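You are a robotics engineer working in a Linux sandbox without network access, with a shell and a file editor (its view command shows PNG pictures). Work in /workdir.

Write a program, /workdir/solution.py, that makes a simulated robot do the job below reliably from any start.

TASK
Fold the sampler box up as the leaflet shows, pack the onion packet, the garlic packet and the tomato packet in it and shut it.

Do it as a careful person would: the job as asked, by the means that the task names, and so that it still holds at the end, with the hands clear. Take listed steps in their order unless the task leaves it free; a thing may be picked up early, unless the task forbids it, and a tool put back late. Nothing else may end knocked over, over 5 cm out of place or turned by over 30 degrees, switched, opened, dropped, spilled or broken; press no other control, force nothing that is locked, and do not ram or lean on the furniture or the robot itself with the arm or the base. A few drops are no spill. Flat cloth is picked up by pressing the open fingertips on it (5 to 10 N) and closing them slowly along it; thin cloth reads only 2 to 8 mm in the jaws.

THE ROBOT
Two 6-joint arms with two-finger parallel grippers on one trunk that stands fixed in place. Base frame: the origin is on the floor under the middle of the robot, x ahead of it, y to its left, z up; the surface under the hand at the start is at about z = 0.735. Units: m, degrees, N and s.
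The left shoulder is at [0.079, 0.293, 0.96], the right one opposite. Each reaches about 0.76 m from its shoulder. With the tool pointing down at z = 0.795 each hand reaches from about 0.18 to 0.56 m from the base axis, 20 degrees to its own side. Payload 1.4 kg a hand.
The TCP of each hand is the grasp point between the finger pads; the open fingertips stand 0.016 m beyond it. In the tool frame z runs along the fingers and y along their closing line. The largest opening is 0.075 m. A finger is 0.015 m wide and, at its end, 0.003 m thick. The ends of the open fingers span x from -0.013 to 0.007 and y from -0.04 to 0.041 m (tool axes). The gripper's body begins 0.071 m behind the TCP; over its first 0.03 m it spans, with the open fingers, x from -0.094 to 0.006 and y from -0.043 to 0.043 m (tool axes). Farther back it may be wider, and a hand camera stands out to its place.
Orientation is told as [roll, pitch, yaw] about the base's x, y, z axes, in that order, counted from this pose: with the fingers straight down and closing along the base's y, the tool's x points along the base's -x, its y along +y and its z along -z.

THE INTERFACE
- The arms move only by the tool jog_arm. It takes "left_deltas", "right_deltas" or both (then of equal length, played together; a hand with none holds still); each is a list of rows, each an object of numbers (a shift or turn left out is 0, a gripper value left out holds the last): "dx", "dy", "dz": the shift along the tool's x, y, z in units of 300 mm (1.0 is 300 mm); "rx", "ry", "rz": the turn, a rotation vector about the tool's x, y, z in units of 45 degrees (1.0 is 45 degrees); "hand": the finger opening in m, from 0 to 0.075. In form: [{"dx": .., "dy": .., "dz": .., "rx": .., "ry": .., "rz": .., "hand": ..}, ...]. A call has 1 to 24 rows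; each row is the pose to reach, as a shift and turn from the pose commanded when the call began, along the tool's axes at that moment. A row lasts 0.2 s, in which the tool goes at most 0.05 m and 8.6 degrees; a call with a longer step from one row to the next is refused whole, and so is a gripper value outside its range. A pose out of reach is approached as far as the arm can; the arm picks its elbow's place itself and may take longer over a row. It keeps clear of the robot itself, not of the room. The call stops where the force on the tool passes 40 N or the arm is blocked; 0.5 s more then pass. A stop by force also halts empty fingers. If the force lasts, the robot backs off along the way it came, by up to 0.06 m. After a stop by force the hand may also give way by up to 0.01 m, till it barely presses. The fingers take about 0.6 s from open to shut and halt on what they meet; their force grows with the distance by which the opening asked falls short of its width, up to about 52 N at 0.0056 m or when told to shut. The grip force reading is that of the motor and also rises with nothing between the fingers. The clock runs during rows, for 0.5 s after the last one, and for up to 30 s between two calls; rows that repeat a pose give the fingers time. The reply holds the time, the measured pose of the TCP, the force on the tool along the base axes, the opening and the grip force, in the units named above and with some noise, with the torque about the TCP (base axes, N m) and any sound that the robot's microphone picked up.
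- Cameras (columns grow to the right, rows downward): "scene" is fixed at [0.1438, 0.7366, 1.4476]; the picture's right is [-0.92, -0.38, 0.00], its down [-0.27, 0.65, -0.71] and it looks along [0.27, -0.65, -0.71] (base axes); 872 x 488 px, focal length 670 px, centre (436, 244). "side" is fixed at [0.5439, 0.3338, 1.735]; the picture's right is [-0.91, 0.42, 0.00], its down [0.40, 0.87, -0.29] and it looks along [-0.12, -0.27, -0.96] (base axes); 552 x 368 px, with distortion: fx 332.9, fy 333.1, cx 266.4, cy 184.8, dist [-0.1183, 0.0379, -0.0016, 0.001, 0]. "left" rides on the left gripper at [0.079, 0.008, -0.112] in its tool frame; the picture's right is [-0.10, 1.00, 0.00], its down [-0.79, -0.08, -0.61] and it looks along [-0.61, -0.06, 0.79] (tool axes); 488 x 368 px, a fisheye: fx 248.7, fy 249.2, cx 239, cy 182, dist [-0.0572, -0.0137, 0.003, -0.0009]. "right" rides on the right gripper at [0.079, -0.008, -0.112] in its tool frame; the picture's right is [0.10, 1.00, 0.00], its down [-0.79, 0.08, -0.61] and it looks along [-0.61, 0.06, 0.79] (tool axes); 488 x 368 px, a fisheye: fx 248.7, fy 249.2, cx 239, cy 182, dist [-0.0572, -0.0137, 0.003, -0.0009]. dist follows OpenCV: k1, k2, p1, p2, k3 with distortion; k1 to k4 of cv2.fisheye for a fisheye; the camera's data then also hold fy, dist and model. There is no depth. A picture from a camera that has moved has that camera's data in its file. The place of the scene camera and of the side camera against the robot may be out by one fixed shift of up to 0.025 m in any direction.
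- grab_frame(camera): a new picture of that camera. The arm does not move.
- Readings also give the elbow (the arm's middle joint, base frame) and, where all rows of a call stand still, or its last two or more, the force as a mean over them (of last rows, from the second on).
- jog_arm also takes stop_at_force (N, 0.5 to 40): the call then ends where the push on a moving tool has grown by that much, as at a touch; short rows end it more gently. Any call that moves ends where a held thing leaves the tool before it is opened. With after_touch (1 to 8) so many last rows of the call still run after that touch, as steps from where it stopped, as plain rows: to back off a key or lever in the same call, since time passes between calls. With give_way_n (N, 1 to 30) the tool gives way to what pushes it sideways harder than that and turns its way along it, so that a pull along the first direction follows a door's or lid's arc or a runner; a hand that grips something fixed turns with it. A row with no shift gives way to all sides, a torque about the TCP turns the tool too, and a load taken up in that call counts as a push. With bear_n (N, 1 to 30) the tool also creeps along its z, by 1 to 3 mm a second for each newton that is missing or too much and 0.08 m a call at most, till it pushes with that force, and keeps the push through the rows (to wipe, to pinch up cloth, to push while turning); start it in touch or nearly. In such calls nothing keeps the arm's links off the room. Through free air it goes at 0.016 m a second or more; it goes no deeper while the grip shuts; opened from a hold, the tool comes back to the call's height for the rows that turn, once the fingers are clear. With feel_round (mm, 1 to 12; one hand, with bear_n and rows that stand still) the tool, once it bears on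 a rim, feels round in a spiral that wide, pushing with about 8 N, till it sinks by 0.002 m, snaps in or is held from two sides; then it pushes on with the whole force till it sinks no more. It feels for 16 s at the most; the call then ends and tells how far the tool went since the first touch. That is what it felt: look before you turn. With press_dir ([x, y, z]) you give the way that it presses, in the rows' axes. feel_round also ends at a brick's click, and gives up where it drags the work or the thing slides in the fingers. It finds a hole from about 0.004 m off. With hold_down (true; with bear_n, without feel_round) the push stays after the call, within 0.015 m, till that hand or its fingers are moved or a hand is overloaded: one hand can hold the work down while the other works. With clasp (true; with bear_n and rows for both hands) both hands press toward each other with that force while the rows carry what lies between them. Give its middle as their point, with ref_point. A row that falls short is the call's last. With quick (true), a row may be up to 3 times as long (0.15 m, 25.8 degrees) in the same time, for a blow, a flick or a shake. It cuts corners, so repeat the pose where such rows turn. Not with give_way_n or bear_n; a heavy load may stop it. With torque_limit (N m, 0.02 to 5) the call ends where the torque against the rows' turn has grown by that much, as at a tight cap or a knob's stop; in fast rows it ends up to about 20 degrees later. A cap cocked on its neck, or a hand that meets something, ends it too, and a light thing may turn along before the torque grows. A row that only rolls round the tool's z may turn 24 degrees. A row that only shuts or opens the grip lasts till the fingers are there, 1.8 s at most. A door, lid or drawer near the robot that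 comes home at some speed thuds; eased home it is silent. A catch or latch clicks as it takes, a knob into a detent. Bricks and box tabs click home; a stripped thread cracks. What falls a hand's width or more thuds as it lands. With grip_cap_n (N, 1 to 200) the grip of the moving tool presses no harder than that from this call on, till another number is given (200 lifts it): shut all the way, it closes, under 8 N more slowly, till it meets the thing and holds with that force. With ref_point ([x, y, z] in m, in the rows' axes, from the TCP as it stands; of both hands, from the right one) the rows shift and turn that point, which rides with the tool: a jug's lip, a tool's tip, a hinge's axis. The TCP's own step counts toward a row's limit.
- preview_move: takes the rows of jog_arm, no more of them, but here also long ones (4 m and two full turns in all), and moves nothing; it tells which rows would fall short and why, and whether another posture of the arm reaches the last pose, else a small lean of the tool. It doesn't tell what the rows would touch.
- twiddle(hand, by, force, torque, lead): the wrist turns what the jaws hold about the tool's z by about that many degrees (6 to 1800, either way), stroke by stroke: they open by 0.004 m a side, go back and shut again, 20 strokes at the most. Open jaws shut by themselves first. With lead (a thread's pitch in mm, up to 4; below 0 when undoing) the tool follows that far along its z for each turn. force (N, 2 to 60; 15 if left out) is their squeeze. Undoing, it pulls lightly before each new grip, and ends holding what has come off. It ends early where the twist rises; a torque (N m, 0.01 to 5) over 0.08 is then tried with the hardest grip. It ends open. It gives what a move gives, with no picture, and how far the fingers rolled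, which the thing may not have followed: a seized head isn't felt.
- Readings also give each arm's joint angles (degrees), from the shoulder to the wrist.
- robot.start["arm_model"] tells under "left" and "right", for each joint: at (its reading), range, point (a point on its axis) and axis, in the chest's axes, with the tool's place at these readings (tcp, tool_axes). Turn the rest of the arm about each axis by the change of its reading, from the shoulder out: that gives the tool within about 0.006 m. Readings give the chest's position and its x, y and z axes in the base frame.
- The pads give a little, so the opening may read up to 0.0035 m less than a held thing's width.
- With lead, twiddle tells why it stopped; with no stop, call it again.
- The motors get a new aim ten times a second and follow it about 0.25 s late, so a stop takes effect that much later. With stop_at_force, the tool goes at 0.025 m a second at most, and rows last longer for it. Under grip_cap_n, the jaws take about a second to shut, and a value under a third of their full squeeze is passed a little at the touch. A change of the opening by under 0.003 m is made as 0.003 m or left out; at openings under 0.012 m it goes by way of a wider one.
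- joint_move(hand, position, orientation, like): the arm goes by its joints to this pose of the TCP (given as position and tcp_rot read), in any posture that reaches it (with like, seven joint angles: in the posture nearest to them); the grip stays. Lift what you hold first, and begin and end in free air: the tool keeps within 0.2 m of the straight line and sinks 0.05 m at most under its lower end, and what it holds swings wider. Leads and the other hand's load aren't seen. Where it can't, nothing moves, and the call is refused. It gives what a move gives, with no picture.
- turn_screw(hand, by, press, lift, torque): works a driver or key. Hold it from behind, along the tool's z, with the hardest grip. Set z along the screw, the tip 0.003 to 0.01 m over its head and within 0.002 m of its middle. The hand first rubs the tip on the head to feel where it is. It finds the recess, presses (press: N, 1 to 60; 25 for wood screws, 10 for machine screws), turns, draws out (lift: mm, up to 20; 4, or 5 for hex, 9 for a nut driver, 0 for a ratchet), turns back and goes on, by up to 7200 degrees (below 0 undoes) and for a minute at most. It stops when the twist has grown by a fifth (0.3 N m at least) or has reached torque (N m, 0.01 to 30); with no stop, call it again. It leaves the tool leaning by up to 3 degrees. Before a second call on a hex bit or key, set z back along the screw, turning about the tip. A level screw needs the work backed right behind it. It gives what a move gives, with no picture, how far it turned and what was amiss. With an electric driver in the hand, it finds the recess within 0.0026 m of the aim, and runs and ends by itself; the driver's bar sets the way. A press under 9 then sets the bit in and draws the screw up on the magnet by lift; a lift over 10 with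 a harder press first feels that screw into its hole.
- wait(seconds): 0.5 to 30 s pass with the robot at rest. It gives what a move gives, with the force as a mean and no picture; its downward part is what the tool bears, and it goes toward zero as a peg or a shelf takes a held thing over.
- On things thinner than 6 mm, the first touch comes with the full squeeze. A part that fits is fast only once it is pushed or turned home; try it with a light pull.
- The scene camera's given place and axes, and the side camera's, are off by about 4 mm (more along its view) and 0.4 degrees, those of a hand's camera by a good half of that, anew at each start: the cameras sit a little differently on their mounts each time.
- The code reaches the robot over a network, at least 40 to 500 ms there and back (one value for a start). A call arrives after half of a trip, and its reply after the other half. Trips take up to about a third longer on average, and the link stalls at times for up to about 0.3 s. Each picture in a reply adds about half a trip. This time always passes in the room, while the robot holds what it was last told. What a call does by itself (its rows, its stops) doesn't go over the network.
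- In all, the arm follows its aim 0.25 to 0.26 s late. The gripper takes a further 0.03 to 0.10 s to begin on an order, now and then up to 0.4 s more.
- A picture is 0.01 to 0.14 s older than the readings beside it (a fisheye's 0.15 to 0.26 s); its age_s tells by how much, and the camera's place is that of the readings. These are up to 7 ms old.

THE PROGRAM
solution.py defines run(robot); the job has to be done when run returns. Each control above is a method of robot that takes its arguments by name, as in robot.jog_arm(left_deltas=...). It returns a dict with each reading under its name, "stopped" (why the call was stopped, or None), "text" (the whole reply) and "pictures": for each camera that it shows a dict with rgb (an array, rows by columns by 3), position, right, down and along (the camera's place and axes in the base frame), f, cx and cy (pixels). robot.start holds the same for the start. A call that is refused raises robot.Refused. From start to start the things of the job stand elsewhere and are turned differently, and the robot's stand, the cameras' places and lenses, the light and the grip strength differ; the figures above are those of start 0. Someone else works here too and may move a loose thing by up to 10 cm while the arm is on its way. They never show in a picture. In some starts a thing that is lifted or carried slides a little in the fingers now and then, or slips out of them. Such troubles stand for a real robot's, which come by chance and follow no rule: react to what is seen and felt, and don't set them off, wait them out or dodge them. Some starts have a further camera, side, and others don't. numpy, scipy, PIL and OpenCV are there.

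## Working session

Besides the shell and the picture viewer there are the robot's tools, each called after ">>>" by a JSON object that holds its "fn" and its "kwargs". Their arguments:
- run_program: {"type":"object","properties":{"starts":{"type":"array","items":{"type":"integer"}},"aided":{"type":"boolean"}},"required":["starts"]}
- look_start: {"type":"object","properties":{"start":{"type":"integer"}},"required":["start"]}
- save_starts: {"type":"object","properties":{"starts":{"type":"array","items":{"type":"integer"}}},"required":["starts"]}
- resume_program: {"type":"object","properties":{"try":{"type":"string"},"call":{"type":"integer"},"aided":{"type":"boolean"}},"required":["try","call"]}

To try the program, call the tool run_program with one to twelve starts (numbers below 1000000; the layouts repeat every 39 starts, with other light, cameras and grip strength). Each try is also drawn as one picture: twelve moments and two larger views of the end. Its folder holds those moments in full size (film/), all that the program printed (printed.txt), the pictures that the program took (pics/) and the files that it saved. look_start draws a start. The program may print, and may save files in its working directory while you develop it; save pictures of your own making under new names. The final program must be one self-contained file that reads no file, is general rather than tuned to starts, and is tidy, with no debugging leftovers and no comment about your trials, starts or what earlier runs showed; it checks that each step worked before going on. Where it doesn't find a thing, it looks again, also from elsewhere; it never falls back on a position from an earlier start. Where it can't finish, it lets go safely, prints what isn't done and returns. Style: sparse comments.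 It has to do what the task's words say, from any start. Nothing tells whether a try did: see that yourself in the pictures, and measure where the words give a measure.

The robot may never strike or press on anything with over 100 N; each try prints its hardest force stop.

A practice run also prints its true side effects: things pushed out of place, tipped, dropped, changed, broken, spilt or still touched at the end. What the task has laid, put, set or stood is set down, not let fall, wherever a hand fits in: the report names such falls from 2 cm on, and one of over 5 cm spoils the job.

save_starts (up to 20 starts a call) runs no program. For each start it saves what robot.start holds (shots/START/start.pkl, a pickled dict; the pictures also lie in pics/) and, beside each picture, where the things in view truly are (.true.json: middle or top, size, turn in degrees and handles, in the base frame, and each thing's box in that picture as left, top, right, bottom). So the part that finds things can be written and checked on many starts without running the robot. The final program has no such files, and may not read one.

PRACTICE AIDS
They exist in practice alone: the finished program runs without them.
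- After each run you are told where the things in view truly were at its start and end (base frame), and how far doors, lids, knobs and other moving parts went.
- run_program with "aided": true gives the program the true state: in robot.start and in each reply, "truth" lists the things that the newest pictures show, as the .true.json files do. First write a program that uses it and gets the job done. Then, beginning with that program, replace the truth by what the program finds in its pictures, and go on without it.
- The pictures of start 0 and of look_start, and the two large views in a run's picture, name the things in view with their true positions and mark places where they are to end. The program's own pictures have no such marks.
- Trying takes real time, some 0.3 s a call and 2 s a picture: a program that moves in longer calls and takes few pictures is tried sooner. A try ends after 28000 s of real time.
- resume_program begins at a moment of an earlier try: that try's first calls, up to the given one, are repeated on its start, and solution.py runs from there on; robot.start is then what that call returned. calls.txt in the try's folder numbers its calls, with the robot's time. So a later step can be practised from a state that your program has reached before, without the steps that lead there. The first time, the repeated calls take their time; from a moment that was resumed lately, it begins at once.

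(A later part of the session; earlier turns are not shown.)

View /workdir/pics/r1.png

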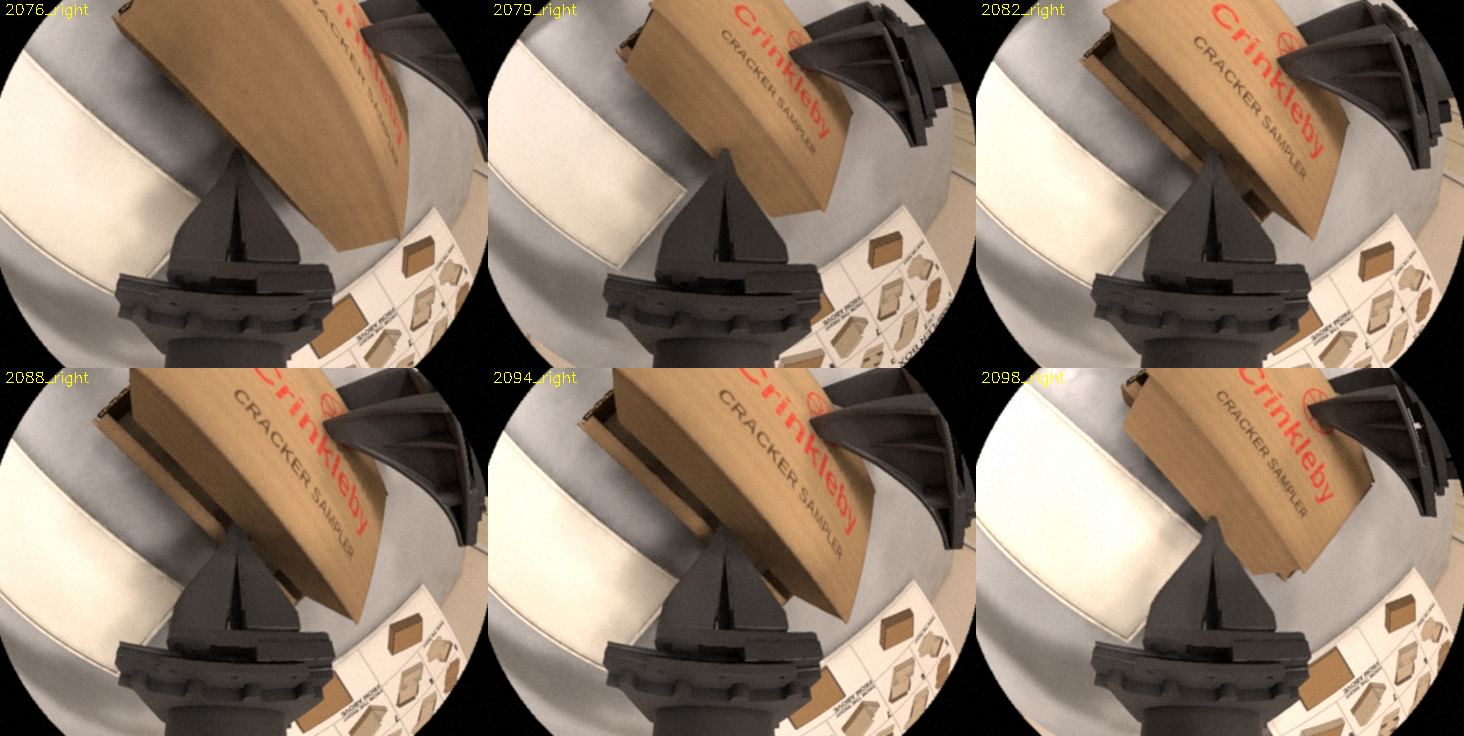

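View /workdir/pics/r2.png

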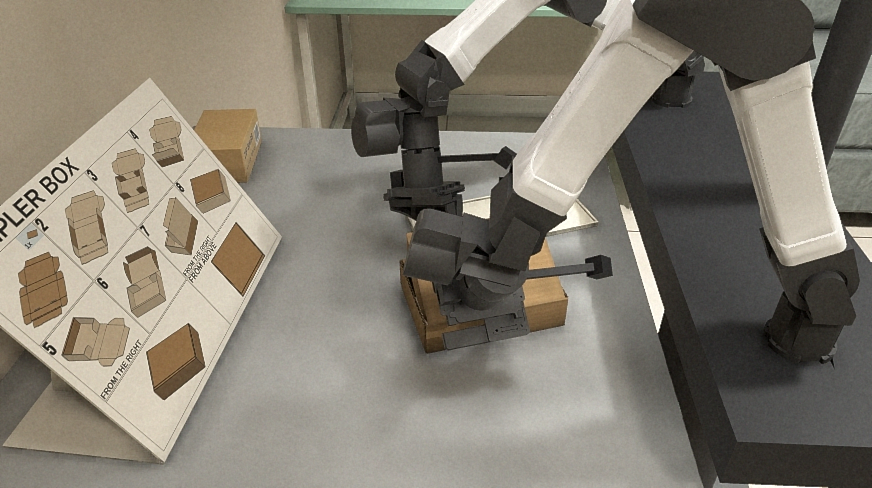

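```bash
cd /workdir/dev; sed -n 1,125p b_box.py
```

```text
# ---------------------------------------------------------------- the box

HALF = 0.0015
SIDES = {'left': -1, 'right': 1}
FRONT = ['inner wall', 'wall top', 'front wall']
STANDING = FRONT + ['left front ear', 'right front ear', 'left side', 'right side']


class Panel:
    """A convex piece of the blank. Box axes: x to its right side, y to its lid, origin in the floor's middle."""

    def __init__(self, outline, parent=None, hinge=(0, 0), out=(0, 1)):
        V = np.array(outline, float) / 1000
        if np.sum(V[:, 0] * np.roll(V[:, 1], -1) - V[:, 1] * np.roll(V[:, 0], -1)) < 0:
            V = V[::-1]
        self.V = np.c_[V, np.zeros(len(V))]
        self.normals = np.cross(unit(np.roll(self.V, -1, 0) - self.V), EZ)
        self.bounds = (self.normals * self.V).sum(1)
        self.parent, self.hinge, self.out = parent, mm(*hinge, 0), np.array([*out, 0.0])
        self.axis = np.cross(self.out, EZ)
        self.depth = ((self.V - self.hinge) @ self.out).max()
        points, normals = [], []
        for a, b, n in zip(self.V, np.roll(self.V, -1, 0), self.normals):
            count = int(np.linalg.norm(b - a) / 0.005)
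            points += [a + (b - a) * (k + 0.5) / count for k in range(count)]
            normals += [n] * count
        self.rim, self.rim_normals = np.array(points), np.array(normals)
        grid = np.mgrid[-0.15:0.15:0.012, -0.18:0.29:0.012, 0:1].reshape(3, -1).T
        self.cloud = np.vstack([self.V, self.rim, grid[self.outside(grid) < -0.004]])

    def outside(self, P):
        return (P @ self.normals.T - self.bounds).max(-1)


def both(half):
    return half + [(-x, y) for x, y in half[::-1]]


def blank():
    panels = {
        'floor': Panel(both([(96.5, -69), (96.5, 69)])),
        'front wall': Panel(both([(96.5, -116), (96.5, -69)]), 'floor', (0, -69), (0, -1)),
        'wall top': Panel(both([(94, -123), (94, -116)]), 'front wall', (0, -116), (0, -1)),
        'inner wall': Panel(both([(91, -168), (93.5, -123)]), 'wall top', (0, -123), (0, -1)),
        'back wall': Panel(both([(96.5, 69), (96.5, 116)]), 'floor', (0, 69)),
        'lid': Panel(both([(92.3, 116), (92.3, 244)]), 'back wall', (0, 116)),
        'lid flap': Panel(both([(86.5, 244), (76, 282.5)]), 'lid', (0, 244)),
    }
    for side, s in SIDES.items():
        def add(name, outline, parent, hinge, out):
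            panels[side + name] = Panel([(s * x, y) for x, y in outline], parent, (s * hinge[0], hinge[1]), (s * out[0], out[1]))
        add(' side', [(96.5, -65.7), (143.5, -65.7), (143.5, 65.7), (96.5, 65.7)], 'floor', (96.5, 0), (1, 0))
        add(' front ear', [(99.5, -65.7), (141.5, -65.7), (141.5, -105), (131, -125), (99.5, -125)], side + ' side', (120, -65.7), (0, -1))
        add(' back ear', [(99.5, 65.7), (141.5, 65.7), (141.5, 99), (131, 119), (99.5, 119)], side + ' side', (120, 65.7), (0, 1))
        add(' lid wing', [(92.3, 237), (131, 221), (131, 165), (122, 147), (112, 135), (103, 127), (92.3, 122)], 'lid', (92.3, 190), (1, 0))
    return panels


PANELS = blank()
NAMES = list(PANELS)
RIM = np.vstack([p.rim for p in PANELS.values()])
RIM_NORMALS = np.vstack([p.rim_normals for p in PANELS.values()])
RIM_OWNER = np.concatenate([[i] * len(p.rim) for i, p in enumerate(PANELS.values())])
TABS = (np.abs(np.abs(RIM[:, 0]) - 0.0525) < 0.018) & (RIM[:, 1] < -0.1679)
RIM[TABS, 1] -= 0.003


def lineage(name):
    return [] if name is None else [name] + lineage(PANELS[name].parent)


MOVED_BY = {n: np.array([n in lineage(m) for m in NAMES]) for n in NAMES}


class Box:
    """Where the box lies and how far each crease is bent, in degrees."""

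    def __init__(self, T, angles=None):
        self.T, self.angles = T, dict(angles or dict.fromkeys(NAMES[1:], 0.0))
        self.frames = {'floor': T}
        for name in NAMES[1:]:
            p = PANELS[name]
            self.frames[name] = self.frames[p.parent] @ about(p.hinge, p.axis, self.angles[name])
        self.stack = np.array([self.frames[n] for n in NAMES])

    @staticmethod
    def lying(x, y, yaw, angles=None):
        return Box(pose(rot(EZ, yaw), (x, y, TABLE + HALF)), angles)

    @property
    def place(self):
        return np.array([*self.T[:2, 3], np.degrees(np.arctan2(self.T[1, 0], self.T[0, 0]))])

    @property
    def home(self):
        """The same box at the origin, where strokes are laid out."""
        return Box.lying(0, 0, 0, self.angles)

    def slope(self, name):
        return sum(self.angles.get(n, 0) for n in lineage(name))

    def bent(self, changes):
        return Box(self.T, {**self.angles, **changes})

    def crease(self, name):
        """Axes at a crease, fixed to the parent: x along it, y out over the unbent panel, z up from it."""
        p = PANELS[name]
        return self.frames[p.parent] @ pose(np.column_stack([p.axis, p.out, EZ]), p.hinge)

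    def cloud(self, names=NAMES):
        return np.vstack([carry(self.frames[n], PANELS[n].cloud) for n in names])

    def cast(self, eye, P):
        """How far beyond each point the ray from the eye meets each panel, inf for a miss."""
        rays = P - eye
        length = np.linalg.norm(rays, axis=1)
        hits = np.full((len(NAMES), len(P)), np.inf)
        for i, name in enumerate(NAMES):
            F = self.frames[name]
            o, d = (eye - F[:3, 3]) @ F[:3, :3], rays @ F[:3, :3]
            s = -o[2] / np.where(np.abs(d[:, 2]) < 1e-9, 1e-9, d[:, 2])
            met = (s > 0) & (PANELS[name].outside(o + s[:, None] * d) < 0.0005)
            hits[i, met] = ((s - 1) * length)[met]
```

```bash
cd /workdir/dev; for s in 3 7 9 10 21 22 23 28 39; do echo == $s; awk '/^mark 7/{f=1} f' ../runs/088_start$s/log.txt | cut -c1-170 | head -24; grep -E "LW[0-9]+/" ../runs/088_start$s/log.txt | head -4 | cut -c1-100;  grep -E "RW[0-9]+/" ../runs/088_start$s/log.txt | head -4| cut -c1-100; done 2>&1 | head -150
```

```text
== 3
mark 7 t 1700.6
> left side left z -1,42,-91 x 0,-91,-42 hold None err 1,6,0 t 1706.2 cpu 0.3
  =  | off:  | 420,31,-161 err 4,7,0 tilt 0 cpu 0.7
  slid 9 415,35,-162 -> 424,38,-161
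> lid right z -23,-33,-91 x 97,-8,-21 hold -3,-79,31 err 3,0,0 t 1733.7 cpu 0.3
  = B88/88 L88/95 P70/85 | off:  | 421,28,-161 err 2,7,0 tilt 0 cpu 9.6
mark 8 t 1777.8
! None LS91? RS90 LB90 RB90 LF90? RF90 F89? T88 I92 B88 L95 LW98 RW96 P85 t 1777.8
end LS91 RS90 LB90? RB90? LF90? RF90? F89 T88 I92 B88 L95 LW98? RW96 P85 | 421,28,736,-161,0
  = LW15/12 | off:  | 484,33,134 err 2,4,0 tilt 0 cpu 1.9
  = LW83/83 | off:  | 482,37,133 err 1,4,0 tilt 0 cpu 1.9
  = LW100/99 | off:  | 482,38,133 err 1,4,0 tilt 0 cpu 1.8
  = RW15/16 | off:  | 516,32,161 err 3,4,0 tilt 0 cpu 2.0
  = RW79/79 | off:  | 519,31,161 err 2,5,0 tilt 0 cpu 2.0
  = RW98/97 | off:  | 518,32,161 err 2,4,0 tilt 0 cpu 1.5
== 7
mark 7 t 1581.3
> lid left z -23,-33,-91 x -97,8,21 hold 3,-79,32 err 6,-5,-1 t 1586.9 cpu 0.3
  = B92/88 L85/95 P69/84 | off:  | 380,41,37 err 8,-5,0 tilt 0 cpu 9.6
mark 8 t 1637.7
! None LS90 RS90 LB89 RB90 LF90? RF90? F89? T89 I90 B88 L95 LW88 RW99 P84 t 1637.7
end LS90 RS90 LB89? RB90? LF90? RF90? F89 T89 I90 B88 L95 LW88? RW99 P84 | 380,41,736,37,0
  = LW16/16 | off:  | 480,129,143 err 9,-11,-1 tilt 0 cpu 1.7
  = LW87/86 | off:  | 479,131,142 err 8,-11,0 tilt 0 cpu 1.7
  = RW17/17 | off:  | 408,122,-162 err 9,-6,-1 tilt 0 cpu 1.7
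  = RW83/83 | off:  | 479,127,143 err 8,-8,0 tilt 0 cpu 1.9
  = RW72/72 | off:  | 480,126,143 err 9,-7,0 tilt 0 cpu 1.7
  = RW100/100 | off:  | 480,126,143 err 9,-7,-1 tilt 0 cpu 1.6
== 9
mark 7 t 2507.2
> left side left z 1,0,-100 x 0,100,0 hold None err -10,-6,0 t 2515.5 cpu 0.3
  =  | off:  | 323,83,-19 err -12,-2,0 tilt 0 cpu 0.7
  slid 9 310,80,-18 -> 311,81,-19
> lid left z 23,-33,-91 x -97,-8,-21 hold 2,-79,30 err -12,4,0 t 2554.4 cpu 0.3
  = B91/88 L88/95 P75/84 | off:  | 322,84,-19 err -12,-4,0 tilt 0 cpu 8.8
mark 8 t 2611.1
! None LS90 RS90 LB90 RB89? LF90 RF90? F89 T90 I90 B88 L95 LW97 RW88? P84 t 2611.1
end LS90 RS90 LB90? RB89? LF90? RF90? F89 T90 I90 B88 L95 LW97 RW88? P84? | 322,84,736,-19,0
  = LW17/16 | off:  | 361,175,-17 err -14,0,1 tilt 0 cpu 1.8
  = LW82/80 | off:  | 361,175,-17 err -13,0,0 tilt 0 cpu 1.7
  = LW99/99 | off:  | 360,175,-17 err -14,0,1 tilt 0 cpu 1.5
  = RW6/5 | off:  | 358,160,18 err -14,0,0 tilt 0 cpu 1.5
  = RW7/6 | off:  | 360,161,18 err -14,0,0 tilt 0 cpu 1.7
  = RW7/6 | off:  | 361,161,17 err -13,1,1 tilt 0 cpu 1.7
  = RW20/19 | off:  | 351,159,18 err -13,0,0 tilt 0 cpu 1.6
== 10
mark 7 t 1677.6
> left side left z 0,0,-100 x 0,100,0 hold None err 13,4,0 t 1686.5 cpu 0.3
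  =  | off:  | 343,77,-18 err 7,6,0 tilt 0 cpu 0.6
  slid 9 345,80,-18 -> 350,83,-18
> lid left z 23,-33,-91 x -97,-8,-21 hold 2,-79,30 err 8,13,0 t 1716.9 cpu 0.3
  share 0.64 6 351,82,-18 333,41,-18
  = B56/52 L47/48 P49/52 | off: RB95/89 | 333,41,-18 err 7,4,0 tilt 0 cpu 19.3
> lid left z 17,-71,-68 x -99,-12,-12 hold 3,-79,31 err 13,5,0 t 1792.2 cpu 0.3
  = B86/88 L90/95 P72/84 | off:  | 327,35,-15 err 8,0,0 tilt 0 cpu 8.3
mark 8 t 1839.4
! None LS91 RS90? LB90 RB89 LF90? RF90? F89 T89 I90 B88 L95 LW88 RW88 P84 t 1839.4
end LS91 RS90 LB90? RB89? LF90? RF90? F89 T89 I90 B88 L95 LW88 RW88? P84 | 327,35,736,-15,0
  = LW17/17 | off:  | 412,119,-18 err 7,5,0 tilt 0 cpu 1.7
  = LW91/89 | off:  | 449,75,35 err 6,5,1 tilt 0 cpu 1.7
  = RW13/15 | off:  | 445,71,35 err 7,5,1 tilt 0 cpu 2.0
  = RW85/85 | off:  | 444,67,36 err 7,5,1 tilt 0 cpu 1.9
== 21
mark 7 t 1628.2
> lid left z 23,-33,-91 x -97,-8,-21 hold 3,-79,31 err 3,-5,-1 t 1635.5 cpu 0.3
  = B88/88 L91/95 P71/84 | off:  | 390,-12,-20 err 1,-9,-1 tilt 0 cpu 9.1
mark 8 t 1679.0
! None LS90 RS89? LB90 RB89 LF90 RF90? F89? T91 I88 B88 L95 LW90 RW92 P84 t 1679.0
end LS90 RS90 LB90? RB89? LF90? RF90? F89 T91 I88 B88 L95 LW90 RW92? P84? | 390,-12,736,-20,0
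  = LW16/16 | off:  | 383,44,-52 err 2,-9,-1 tilt 0 cpu 1.7
  = LW92/91 | off:  | 512,50,37 err 0,-6,-1 tilt 0 cpu 1.9
  = RW19/18 | off:  | 512,52,36 err 4,-8,0 tilt 0 cpu 1.9
  = RW95/94 | off:  | 513,52,36 err 4,-7,0 tilt 0 cpu 2.0
== 22
mark 7 t 1725.3
> left side left z -1,0,-100 x 0,100,0 hold None err 19,5,-1 t 1732.7 cpu 0.3
  =  | off:  | 478,169,0 err 16,6,0 tilt 0 cpu 0.7
  slid 9 485,170,0 -> 494,175,0
> lid left z 23,-33,-91 x -97,-8,-21 hold 3,-79,32 err 16,11,0 t 1759.9 cpu 0.4
  = B55/52 L46/48 P51/55 | off:  | 482,145,7 err 13,16,0 tilt 0 cpu 8.9
> lid left z 17,-70,-69 x -98,-12,-12 hold 3,-79,32 err 17,9,-1 t 1820.3 cpu 0.3
  = B88/88 L88/95 P71/84 | off:  | 487,147,11 err 18,8,0 tilt 0 cpu 9.5
mark 8 t 1861.6
! None LS91 RS90? LB89 RB90 LF90 RF90? F89? T88 I91 B88 L95 LW95 RW88 P84 t 1861.6
end LS91 RS90 LB89? RB90? LF90? RF90? F89 T88 I91 B88 L95 LW95 RW88? P84 | 487,147,736,11,0
  = LW9/15 | off:  | 502,350,126 err 17,4,0 tilt 0 cpu 1.9
  = LW43/45 | off:  | 501,355,126 err 17,4,0 tilt 0 cpu 1.8
  = LW96/96 | off:  | 467,348,143 err 17,4,0 tilt 0 cpu 1.8
  = RW14/16 | off:  | 468,349,-162 err 17,5,0 tilt 0 cpu 1.6
  = RW86/85 | off:  | 497,265,55 err 16,9,0 tilt 0 cpu 1.7
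== 23
mark 7 t 1880.1
> lid left z 0,-34,-94 x -100,0,0 hold 3,-79,32 err -15,14,0 t 1887.8 cpu 0.5
  share 0.57 6 378,186,15 402,124,15
  = B53/52 L47/48 P48/49 | off: RB97/89 | 402,124,15 err -7,8,0 tilt 0 cpu 19.1
> lid left z 0,-71,-70 x -100,0,0 hold 3,-79,31 err -10,9,1 t 1964.4 cpu 0.3
  = B54/52 L51/52 P46/49 | off: RB97/88 | 411,94,14 err -12,26,1 tilt 0 cpu 9.9
  share 0.66 2 402,103,15 411,94,14
> lid left z 0,-73,-68 x -100,0,0 hold 3,-79,31 err -9,9,1 t 2029.6 cpu 0.3
  = B88/88 L88/95 P71/84 | off: RB97/90 | 417,98,14 err -6,7,1 tilt 0 cpu 9.1
mark 8 t 2076.7
! None LS91 RS90 LB90 RB90 LF90? RF90? F89 T89 I90 B88 L95 LW91 RW91? P84 t 2076.7
end LS91 RS90 LB90? RB90? LF90? RF90? F89 T89 I90 B88 L95 LW91 RW91? P84 | 417,98,736,14,0
  = LW16/16 | off:  | 391,163,-36 err -11,9,1 tilt 0 cpu 1.7
  = LW43/43 | off:  | 394,158,-38 err -11,9,1 tilt 0 cpu 1.6
  = LW94/92 | off:  | 394,158,-38 err -12,9,1 tilt 0 cpu 1.8
  = RW1/1 | off:  | 387,150,35 err -10,10,1 tilt 0 cpu 1.7
  = RW11/9 | off:  | 385,147,35 err -11,10,1 tilt 0 cpu 1.9
  = RW35/35 | off:  | 384,144,36 err -11,9,1 tilt 0 cpu 1.8
  = RW95/94 | off:  | 388,155,17 err -11,9,0 tilt 0 cpu 1.7
== 28
mark 7 t 1591.8
> lid left z 23,-33,-91 x -97,-8,-21 hold 3,-79,31 err -1,8,0 t 1599.0 cpu 0.5
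  = B86/86 L81/80 P72/92 | off: RB95/89 | 423,69,-2 err 0,3,0 tilt 0 cpu 9.6
> lid left z 0,-51,-86 x -100,0,0 hold 3,-79,31 err -1,2,0 t 1661.2 cpu 0.4
  = B88/88 L87/95 P73/84 | off: RB95/89 | 422,63,-3 err -1,2,0 tilt 0 cpu 9.3
mark 8 t 1701.8
! None LS90 RS90 LB90? RB89? LF90? RF90? F89 T88 I92 B88 L95 LW98 RW94 P84 t 1701.8
end LS90 RS90 LB90? RB89? LF90? RF90? F89 T88 I92 B88 L95 LW98 RW94? P84 | 422,63,736,-3,0
  = LW11/11 | off:  | 492,39,117 err 0,0,1 tilt 0 cpu 1.9
  = LW40/41 | off:  | 493,38,117 err 0,1,1 tilt 0 cpu 1.9
  = LW98/99 | off:  | 493,38,117 err -1,1,1 tilt 0 cpu 1.8
  = RW11/12 | off:  | 424,34,-164 err 0,1,0 tilt 0 cpu 1.7
  = RW38/40 | off:  | 519,34,71 err 1,5,1 tilt 0 cpu 1.6
  = RW96/95 | off:  | 520,34,71 err 0,8,1 tilt 0 cpu 1.7
== 39
mark 7 t 2984.3
> lid left z 0,-34,-94 x -100,0,0 hold 3,-79,31 err -14,6,0 t 2990.8 cpu 0.4
  = B53/51 L45/46 P49/51 | off: LW98/84 | 402,86,18 err -14,16,0 tilt 0 cpu 8.7
> lid left z 0,-71,-71 x -100,0,0 hold 3,-79,31 err -11,12,1 t 3053.1 cpu 0.3
  = B52/52 L50/51 P48/51 | off: LW98/84 | 408,72,20 err -11,1,0 tilt 0 cpu 9.2
> left side right z 0,42,-91 x 0,-91,-42 hold None err -15,2,0 t 3112.0 cpu 0.3
  share 0.71 6 378,132,19 390,129,19
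  share 0.71 6 377,132,19 390,129,19
  =  | off: LW98/84 P48/64 | 390,129,19 err -13,3,0 tilt 0 cpu 1.3
  slid 9 380,125,18 -> 377,132,19
  share 0.66 2 378,143,20 390,129,19
> lid left z 0,-72,-69 x -100,0,0 hold 3,-79,31 err -12,14,1 t 3139.5 cpu 0.3
  share 0.41 6 386,141,18 423,72,19
  = B47/52 L55/50 P60/64 | off: LW98/79 | 423,72,19 err -12,-1,1 tilt 0 cpu 17.1
> left side right z 0,42,-91 x 0,-91,-42 hold None err -14,0,0 t 3209.3 cpu 0.2
  =  | off: LW98/79 | 425,133,18 err -9,1,1 tilt 0 cpu 0.6
  slid 9 415,125,18 -> 416,134,19
  share 0.70 2 413,143,19 425,133,18
> lid left z 0,-72,-70 x -100,0,0 hold 3,-79,32 err -12,10,1 t 3240.8 cpu 0.5
  share 0.37 6 414,184,17 459,65,16
  = B53/51 L43/45 P61/64 | off: LW98/76 | 459,65,16 err -12,6,0 tilt 0 cpu 18.9
> lid left z 0,-71,-71 x -100,0,0 hold 28,-79,32 err -14,12,2 t 3311.7 cpu 0.4
  share 0.29 6 459,117,10 492,2,9
```

```bash
cd /workdir/runs; grep -l "aid e" */log.txt | tail -12; for f in $(grep -l "aid e" */log.txt | tail -7 | head -6); do echo == $f; grep -E "^> lid|aid e|  = B" $f | cut -c1-150 | tail -9; done
```

```text
059_start11/log.txt
060_start11/log.txt
061_start11/log.txt
062_start11/log.txt
069_start0/log.txt
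070_start0/log.txt
071_start0/log.txt
072_start0/log.txt
073_start0/log.txt
089_start39/log.txt
== 062_start11/log.txt
> lid left z 23,-33,-91 x -97,-8,-21 hold 3,-78,30 err 1,4,0 t 1038.7 cpu 0.2
   jaw 63.5/63.0 e -5,-2,-2 F 4,4,-1 x 0,0,0 lag 2 LF90 B91 L67 aid e 0,1,-2 box 2,-7,0 0
   jaw 63.3/63.0 e -5,-3,0 F 0,4,2 x 0,0,0 lag 6 LF90 B90 L64 P118 aid e 1,3,3 box 2,-7,0 0
   jaw 63.3/63.0 e -5,-1,8 F 4,9,8 x 0,0,0 lag 16 LF90 B91 L66 P116 aid e 1,1,1 box 2,-7,0 0
   jaw 73.2/75.0 e -6,-2,-6 F 1,0,5 x 0,0,0 lag 23 LB89 LF90 B87 L93 LW88 P87 aid e 3,3,-3 box 1,-13,0 0
   jaw 73.5/75.0 e -6,-2,-2 F 5,2,6 x 0,0,0 lag 26 LB90 LF90 B88 L95 LW88 P85 aid e 3,3,-3 box 1,-13,0 0
   jaw 73.5/75.0 e -7,1,-3 F 4,2,15 x 0,0,0 lag 54 LB90 LF90 B88 L95 LW88 P84 aid e 3,2,-3 box 1,-13,0 0
   jaw 73.0/75.0 e 1,0,-1 F 0,0,-3 x 0,0,0 lag 12 LB89 LF90 B88 L95 LW88 P84 aid e 3,2,-3 box 1,-13,0 0
== 069_start0/log.txt
   jaw 65.0/66.0 e 1,-1,1 F 0,2,-2 x 0,0,0 lag 7 RB90 B90 L54 aid e 1,2,-2 box 9,-11,0 0
   jaw 65.0/66.0 e 3,-3,1 F 0,2,-2 x 0,0,0 lag 12 RB90 B90 L68 aid e -4,2,-5 box 9,-9,0 0
   jaw 65.3/66.0 e 4,-2,-1 F 1,8,-1 x 0,0,0 lag 31 RB89 B86 L78 P75 aid e -3,2,0 box 9,-9,0 0
   jaw 65.3/66.0 e 4,-2,-1 F 0,8,0 x 0,0,0 lag 30 RB89 B86 L78 P77 aid e -2,7,19 box 9,-9,0 0
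   jaw 62.3/63.0 e 3,5,3 F -4,16,10 x 0,0,0 lag 27 RB89 B86 L78 P77 aid e -2,7,19 box 9,-9,0 0
   jaw 73.1/75.0 e 3,1,-2 F -4,4,7 x 0,0,0 lag 20 RB90 B90 L84 P49 aid e 1,2,1 box 10,-11,0 0
   jaw 73.1/75.0 e 3,2,2 F -3,5,13 x 0,0,0 lag 35 RB90 B90 L85 P37 aid e 0,2,1 box 10,-11,0 0
   jaw 73.4/75.0 e 3,4,-2 F -1,4,19 x 0,0,0 lag 65 RB90 B90 L87 P16 aid e 1,2,2 box 10,-11,0 0
   jaw 72.7/75.0 e -1,1,-1 F 4,-3,-2 x 0,0,0 lag 7 RB89 B82 L63 P36 aid e 1,2,2 box 9,-11,0 0
== 070_start0/log.txt
   jaw 65.0/66.0 e 0,-1,0 F -2,2,-1 x 0,0,0 lag 7 RB90 B90 L57 aid e -1,3,-3 box 9,-10,0 0
   jaw 65.2/66.0 e 2,-2,0 F -1,3,-2 x 0,0,0 lag 16 RB90 B90 L61 P92 aid e -1,5,-1 box 8,-9,0 0
   jaw 65.0/66.0 e 4,-7,4 F 1,7,-1 x 0,0,0 lag 25 RB90 B90 L56 P152 aid e -9,25,1 box 10,-14,0 0
   jaw 65.0/66.0 e 5,-9,5 F -1,5,-2 x 0,0,0 lag 23 RB90 B90 L55 P154 aid e -5,39,22 box 10,-15,0 0
   jaw 65.0/63.0 e 9,-13,17 F -3,14,10 x 0,0,0 lag 20 RB90 B90 L58 P151 aid e -4,29,13 box 13,-27,0 0
   jaw 73.3/75.0 e 8,0,-8 F -4,1,4 x 0,0,0 lag 22 RB89 B87 L93 P91 aid e -2,0,-6 box 12,-21,0 0
   jaw 73.3/75.0 e 7,1,-5 F -2,3,8 x 0,0,0 lag 33 RB89 B88 L95 P91 aid e -2,0,-6 box 12,-21,0 0
   jaw 73.4/75.0 e 7,4,-7 F -1,2,17 x 0,0,0 lag 64 RB89 B88 L95 P91 aid e -1,0,-5 box 12,-21,0 0
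   jaw 72.9/75.0 e 2,1,-2 F 4,-4,-2 x 0,0,0 lag 7 RB89 B79 L60 P91 aid e 0,0,-4 box 10,-22,0 0
== 071_start0/log.txt
> lid left z -23,-33,-91 x -97,8,21 hold -22,-79,32 err -13,4,0 t 1562.5 cpu 0.2
   jaw 65.0/66.0 e 1,-1,-1 F -1,2,-1 x 0.0 lag 6 RB90 B90 L63 aid e -1,2,-4 box 10,-10,0 0
   jaw 65.0/66.0 e 2,-2,-1 F -1,4,-2 x 0.0 lag 16 RB90 B90 L64 P106 aid e 0,1,4 box 10,-10,0 0
   jaw 65.2/66.0 e 2,0,-3 F 1,3,-2 x 0.0 lag 18 RB89 B86 L80 P106 aid e 0,4,6 box 10,-10,0 0
   jaw 62.5/63.0 e 2,3,-2 F -3,9,7 x 0.0 lag 14 RB90 B90 L77 P114 aid e 0,4,4 box 10,-9,0 0
   jaw 72.9/75.0 e 2,3,-9 F -5,2,6 x 0.0 lag 18 RB89 B87 L94 P86 aid e -1,-1,-6 box 10,-10,0 0
   jaw 73.1/75.0 e 2,4,-5 F -4,3,9 x 0.0 lag 29 RB89 B88 L95 P84 aid e -1,-1,-5 box 10,-10,0 0
   jaw 73.3/75.0 e 2,7,-7 F -1,2,17 x 0.0 lag 61 RB89 B88 L95 P84 aid e -1,-1,-4 box 10,-10,0 0
   jaw 72.7/75.0 e 2,1,-2 F 3,-3,-2 x 0.0 lag 7 RB89 B88 L95 P84 aid e 0,-1,-4 box 10,-10,0 0
== 072_start0/log.txt
> lid left z 0,-36,-93 x -100,0,0 hold 3,-79,32 err -10,6,-1 t 1611.0 cpu 0.4
   jaw 65.2/66.0 e 6,-9,17 F 0,1,4 x 0.0 lag 15 LB123 B78 L58 LW89 RW92 aid e -3,0,-8 box 10,-31,0 0
   jaw 65.0/66.0 e 7,-9,16 F -2,5,4 x 0.0 lag 6 LB123? B78 L58 LW89 RW92 P91 aid e -2,-2,-7 box 10,-31,0 0
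   jaw 65.0/66.0 e 7,-9,15 F -1,3,3 x 0.0 lag 5 LB123? B77 L60 LW89 RW92 P100 aid e 1,9,8 box 10,-31,0 0
   jaw 62.6/63.0 e 8,-13,13 F -3,4,8 x 0.0 lag 30 LB123? B84 L69 LW89 RW91 P120 aid e -1,2,-7 box 9,-32,0 0
   jaw 73.1/75.0 e 7,-10,9 F -3,0,9 x 0.0 lag 43 LB123? B85 L75 LW89 RW91 aid e -5,-4,-12 box 9,-36,0 0
   jaw 73.1/75.0 e 6,-10,11 F -2,2,11 x 0.0 lag 55 LB123? B86 L78 LW89 RW91 P35 aid e -5,-10,-14 box 8,-34,0 0
   jaw 73.3/75.0 e 4,0,-4 F -1,0,16 x 0.0 lag 80 LB123? B87 L93 LW89 RW91 P-24 aid e -4,-9,-11 box 8,-25,0 0
   jaw 72.5/75.0 e 1,0,-1 F 4,-4,-2 x 0.0 lag 7 LB123? B77 L60 LW89 RW91 P-4 aid e -2,-6,-6 box 6,-26,0 0
== 073_start0/log.txt
> lid left z 0,-72,-69 x -100,0,0 hold 3,-79,32 err -10,7,0 t 1610.9 cpu 0.3
   jaw 66.4/66.0 e 4,0,-1 F -1,1,-2 x 0.0 lag 3 B84 L68 aid e -1,3,-5 box 11,-17,0 0
   jaw 66.6/66.0 e 3,-1,-2 F 1,2,-2 x 0.0 lag 15 B84 L72 P101 aid e 2,1,5 box 13,-11,0 0
   jaw 66.8/66.0 e 4,0,-2 F 0,3,-3 x 0.0 lag 15 B86 L82 P108 aid e 3,3,7 box 13,-10,0 0
   jaw 63.5/63.0 e 2,4,-3 F -5,8,7 x 0.0 lag 10 B86 L83 P103 aid e 4,3,4 box 14,-8,0 0
   jaw 75.1/75.0 e 1,6,-5 F -3,3,9 x 0.0 lag 33 B88 L95 P84 aid e -2,1,-6 box 13,-8,0 0
   jaw 75.1/75.0 e -2,3,-4 F 3,-2,-2 x 0.0 lag 7 B88 L95 P84 aid e -1,1,-6 box 14,-8,0 0
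```

```bash
cd /workdir/dev; cat tl.py; cat a_core.py | sed -n 60,330p
```

```text
import pickle,sys,numpy as np
from scipy.spatial.transform import Rotation as R
s,LOG,C=pickle.load(open(sys.argv[1]+'/log.pkl','rb'))[:3]
SH={'left side':'LS','right side':'RS','left back ear':'LB','right back ear':'RB','left front ear':'LF','right front ear':'RF','front wall':'F','wall top':'T','inner wall':'I','back wall':'B','lid':'L','left lid wing':'LW','right lid wing':'RW','lid flap':'P'}
t0,t1=float(sys.argv[2]),float(sys.argv[3]);show=sys.argv[4].split(',') if len(sys.argv)>4 else [];TT={};I=lambda v:','.join(str(int(round(x))) for x in v)
off=np.array([float(x) for x in sys.argv[5].split(',')]+[0])/1e3 if len(sys.argv)>5 else 0
for e in LOG:
    r=e['r'];T={t['name']:t for t in r.get('truth',[])};TT.update(T);b=TT.get('sampler box')
    if t0<=r['t']<=t1:
        Rb=R.from_euler('z',b['yaw'],degrees=True).as_matrix();o=[]
        for h,a in e['arms'].items():
            tip=lambda T:T[:3,3]+T[:3,2]*.016
            o.append('| %s %s j%.1f g%.0f e%s F%s'%(h[0],I((tip(a['tool'])-off-[*b['centre'][:2],.735])@Rb*1e3),r[h+'_opening']*1e3,r[h+'_grip_force'],I((tip(a['tool'])-tip(a['goal']))@Rb*1e3),I(np.array(r[h+'_force'])@Rb)))
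        print(r['t'],I(np.array(b['centre'])*1e3),round(b['yaw']),round(b['tilt']),*['%s%.0f%s'%(v,TT['sampler box '+k]['now'],'?'*('sampler box '+k not in T)) for k,v in SH.items() if v in show and 'sampler box '+k in TT],*o,*[l for l in r['text'].splitlines() if 'heard' in l])

def pose(R=np.eye(3), p=(0, 0, 0)):
    T = np.zeros(np.broadcast_shapes(R.shape[:-2], np.shape(p)[:-1]) + (4, 4))
    T[..., :3, :3], T[..., :3, 3], T[..., 3, 3] = R, p, 1
    return T


def planar(place):
    """The transforms for places (x, y, yaw) on the table."""
    x, y, yaw = np.moveaxis(np.asarray(place, float), -1, 0)
    return pose(turned(EZ, np.radians(yaw)), np.stack([x, y, 0 * x], -1))


def inv(T):
    return pose(T[:3, :3].T, -T[:3, :3].T @ T[:3, 3])


def carry(T, P):
    """Points P[n, 3], or one point, as they lie under the transforms T[..., 4, 4]."""
    return P @ np.swapaxes(T[..., :3, :3], -1, -2) + (T[..., None, :3, 3] if np.ndim(P) > 1 else T[..., :3, 3])


def about(point, axis, degrees):
    R = rot(axis, degrees)
    return pose(R, point - R @ point)


def shifted(T, d):
    return pose(T[..., :3, :3], T[..., :3, 3] + d)


def blend(A, B, s):
    return pose(expm(s * logm(B[:3, :3] @ A[:3, :3].T)) @ A[:3, :3], A[:3, 3] + s * (B[:3, 3] - A[:3, 3]))


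def gap(A, B):
    return np.linalg.norm(A[:3, 3] - B[:3, 3]), np.degrees(np.linalg.norm(logm(A[:3, :3].T @ B[:3, :3])))


def wrap(degrees):
    return (degrees + 180) % 360 - 180


def mm(*v):
    return np.array(v, float) / 1000


def axes(along, side):
    """Tool axes with the fingers pointing along `along` and tool x as near to `side` as may be."""
    z = unit(along)
    x = unit(np.asarray(side, float) - z * np.dot(side, z))
    return np.column_stack([x, np.cross(z, x), z])


# ---------------------------------------------------------------- arms

class Way:
    """A point of a path: tool pose, opening, the force to exert at the tool's point `at`, the box as it will be.
    `order` is the opening to ask for where the jaws are to squeeze; `aid` tells the other hand's part (see Holds)."""

    def __init__(self, T, jaw=0.0, force=(0, 0, 0), box=None, at=TIP, speed=None, torque=0, order=None, aid=None):
        self.T, self.jaw, self.force, self.box, self.at, self.speed = T, jaw, np.array(force, float), box, at, speed
        self.torque, self.order, self.aid = np.zeros(3) + torque, order, aid
        self.wrench = np.r_[force, np.cross(T[:3, :3] @ at, force) + torque]

    @property
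    def grip(self):
        return self.jaw if self.order is None else self.order

    def but(self, **changes):
        return Way(**{**{k: v for k, v in vars(self).items() if k != 'wrench'}, **changes})

    def moved(self, G):
        return self.but(T=G @ self.T, force=G[:3, :3] @ self.force, torque=G[:3, :3] @ self.torque)

    def free(self, shift=(0, 0, 0)):
        return Way(shifted(self.T, shift), self.jaw, box=self.box, order=self.order)

    def back(self, distance):
        return self.free(distance * unit(EZ - self.T[:3, 2]))


class Arm:
    """Kinematics of one arm, its commanded pose and what is known of its errors."""

    def __init__(self, name, start):
        model, chest = start['arm_model'][name], np.array(start['chest position'])
        self.name = name
        self.at = np.radians(model['at'])[JOINTS]
        self.limits = np.radians(model['range'])[JOINTS]
        self.points = np.array(model['point'])[JOINTS] + chest
        self.axes = unit(np.array(model['axis'])[JOINTS])
        self.home = pose(Rot.from_matrix(np.array(model['tool_axes']).T).as_matrix(), np.array(model['tcp']) + chest)
        self.offset, self.seat = np.zeros(6), np.eye(4)
        self.lag = LAG.copy()
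        self.read(start)
        self.let_go()

    def read(self, reply):
        n = self.name
        self.seen = pose(Rot.from_euler('xyz', reply[n + '_tcp_rot'], degrees=True).as_matrix() @ DOWN, reply[n + '_position'])
        coarse = np.radians(reply[n + '_joint angles'])[JOINTS]
        self.q = (coarse + self.ik(self.seen, coarse)[0]) / 2
        self.opening = reply[n + '_opening']
        self.force = np.array(reply.get(n + '_mean force', reply[n + '_force']))

    def fk(self, q, jacobian=False):
        R, t, A, P = np.broadcast_to(np.eye(3), q.shape[:-1] + (3, 3)), 0, [], []
        for axis, point, turn in zip(self.axes, self.points, np.moveaxis(q - self.at, -1, 0)):
            A.append(R @ axis)
            P.append(R @ point + t)
            R = R @ turned(axis, turn)
            t = P[-1] - R @ point
        T = pose(R, t) @ self.home
        if not jacobian:
            return T
        A, D = np.stack(A, -1), T[..., :3, 3:] - np.stack(P, -1)
        return T, np.concatenate([np.cross(A, D, axis=-2), A], -2)

    def ik(self, T, q):
        for _ in range(40):
            now, J = self.fk(q, True)
            e = np.r_[T[:3, 3] - now[:3, 3], logm(T[:3, :3] @ now[:3, :3].T)]
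            if np.abs(e).max() < 2e-5:
                return q, True
            step = np.linalg.solve(J.T @ J + 1e-5 * np.eye(6), J.T @ e)
            q = q + step * min(1, 0.4 / np.abs(step).max())
        return q, False

    def joints_for(self, T, q):
        q, ok = self.ik(T, q + self.offset)
        return q - self.offset, ok

    def reaching(self, T, q):
        """Joint angles within their limits that put the tool at a pose or close by."""
        q, ok = self.joints_for(T, q)
        within = np.clip(q, self.limits[:, 0] + 0.02, self.limits[:, 1] - 0.02)
        if not ok or np.abs(within - q).max() > 0.12:
            raise Trouble('the %s arm cannot reach %s' % (self.name, np.round(T[:3, 3], 3)))
        return within

    @property
    def tool(self):
        return self.fk(self.q + self.offset)

    @property
    def goal(self):
        return self.fk(self.q_goal + self.offset)

    def lead(self, way):
        return np.where(way > 0, self.lag[1], -self.lag[0]) * way

    def learn(self):
        """At rest in free air, each joint's error shows how it lags here in the direction it last went."""
        self.lag = np.clip(self.lag + (np.outer([-1, 1], self.way) > 0.9) * (self.q_goal - self.q), LAG - 0.02, LAG + 0.02)

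    def row(self, T):
        D = inv(self.cmd) @ T
        return dict(zip(('dx', 'dy', 'dz', 'rx', 'ry', 'rz'), np.r_[D[:3, 3] / 0.3, logm(D[:3, :3]) * 4 / np.pi].tolist()))

    def let_go(self):
        """After a call that was cut short, the command of either arm is about where it stands."""
        self.cmd, self.q_cmd, self.q_goal, self.synced = self.seen, self.q, self.q, False
        self.way, self.wrench, self.jaw = np.zeros(6), np.zeros(6), self.opening

    def bearable(self, q, wrench):
        """How far the joints yield to a load, and the share of it at which the arm does not yet count as blocked."""
        J = self.fk(q, True)[1]
        yielding = (J * wrench[..., None]).sum(-2) / STIFFNESS
        share = 1 / np.maximum(1, np.linalg.norm((J[..., :3, :] * yielding[..., None, :]).sum(-1), axis=-1) / 0.095)
        return yielding * share[..., None], share

    def sag(self, q, wrench):
        return self.bearable(q, wrench)[0] if wrench.any() else 0


class Rig:
    """Moves both arms along paths, leading each joint by the lag that its friction causes."""

    def __init__(self, robot):
        self.robot = robot
        self.arms = {h: Arm(h, robot.start) for h in HANDS}
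        self.cameras = [c for c in ('scene', 'side') if c in robot.start['pictures']]
        self.places, self.clicks = {}, 0

    def take(self, reply):
        self.reply = reply
        self.clicks += sum(line.count('click') for line in reply['text'].splitlines() if 'heard' in line)
        for arm in self.arms.values():
            arm.read(reply)
        return reply

    def jump(self, hand, T):
        """An absolute move, after which the commanded pose is known again."""
        arm = self.arms[hand]
        q, _ = arm.joints_for(T, arm.q)
        cmd = arm.fk(q)
        angles = Rot.from_matrix(cmd[:3, :3] @ DOWN).as_euler('xyz', degrees=True)
        try:
            self.take(self.robot.joint_move(hand=hand, position=cmd[:3, 3].tolist(), orientation=angles.tolist()))
        except self.robot.Refused as refusal:
            raise Trouble(str(refusal))
        arm.cmd, arm.q_cmd, arm.q_goal, arm.wrench, arm.synced = cmd, q, q, np.zeros(6), True
        arm.way = np.clip((q - arm.q) / arm.lag[1], -1, 1)

    def send(self, rows, **options):
        """rows: for each hand a list of (joint command, opening)."""
        count = max(len(r) for r in rows.values())
        rows = {h: r + [r[-1]] * (count - len(r)) for h, r in rows.items()}
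        last = {h: (self.arms[h].q_cmd, self.arms[h].cmd) for h in rows}
        steps = {h: [] for h in rows}
        for i in range(count):
            gaps = [gap(last[h][1], self.arms[h].fk(rows[h][i][0])) for h in rows]
            n = int(max(max(d / 0.045, a / 7.8) for d, a in gaps)) + 1
            for h in rows:
                q0, (q1, jaw) = last[h][0], rows[h][i]
                for k in range(1, n + 1):
                    q = q0 + (q1 - q0) * k / n
                    steps[h].append((q, self.arms[h].fk(q), jaw))
                last[h] = steps[h][-1][:2]
        for i in range(0, len(steps[next(iter(rows))]), 24):
            call = {}
            for h in rows:
                arm, call[h + '_deltas'] = self.arms[h], []
                for q, T, jaw in steps[h][i:i + 24]:
                    row = arm.row(T)
                    if abs(jaw - arm.jaw) > 1e-6:
                        row['hand'] = arm.jaw = float(np.clip(jaw, 0, 0.075))
                    call[h + '_deltas'].append(row)
                arm.q_cmd, arm.cmd = q, T
            try:
                reply = self.take(self.robot.jog_arm(**call, **options))
                amiss = reply['stopped'] or next((line for line in reply['text'].splitlines() if 'out of reach' in line), None)
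            except self.robot.Refused as refusal:
                amiss = str(refusal)
            if amiss:
                for arm in self.arms.values():
                    arm.let_go()
                raise Trouble(amiss)

    def move(self, speed=0.12, turn=35, squeeze=None, closing=0.08, **paths):
        """Follow equally long lists of Ways, with one hand or both."""
        last = {h: Way(self.arms[h].goal, self.arms[h].jaw, self.arms[h].wrench[:3]) for h in paths}
        for h in paths:
            last[h].wrench = self.arms[h].wrench
        q, steps = {h: self.arms[h].q_goal for h in paths}, {h: [] for h in paths}
        for ways in zip(*paths.values()):
            ways, seconds = dict(zip(paths, ways)), 0.1
            for h, way in ways.items():
                d, a = gap(last[h].T, way.T)
                d += np.linalg.norm(way.force - last[h].force) / 500
                seconds = max(seconds, d / (way.speed or speed), a / turn, abs(way.grip - last[h].grip) / closing)
            n = int(seconds * 5 + 0.99)
            for h, way in ways.items():
                arm, old = self.arms[h], last[h]
                for s in np.arange(1, n + 1) / n:
                    q[h] = arm.reaching(blend(old.T, way.T, s), q[h])
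                    grip = old.grip + (way.grip - old.grip) * s
                    grip = grip if grip > 0.016 else way.grip  # small steps near shut get lost
                    steps[h].append((q[h], grip, old.wrench + (way.wrench - old.wrench) * s))
            last = ways
        self.follow(steps, **({'grip_cap_n': squeeze} if squeeze else {}))

    def allowed(self, **paths):
        """Whether the robot would go through these Ways without falling short."""
        call = {}
        for h, ways in paths.items():
            arm, q, call[h + '_deltas'] = self.arms[h], self.arms[h].q_goal, []
            for way in ways[:24]:
                q, _ = arm.joints_for(way.T, q)
                call[h + '_deltas'].append(arm.row(arm.fk(q + arm.sag(q, 1.15 * way.wrench))))
```

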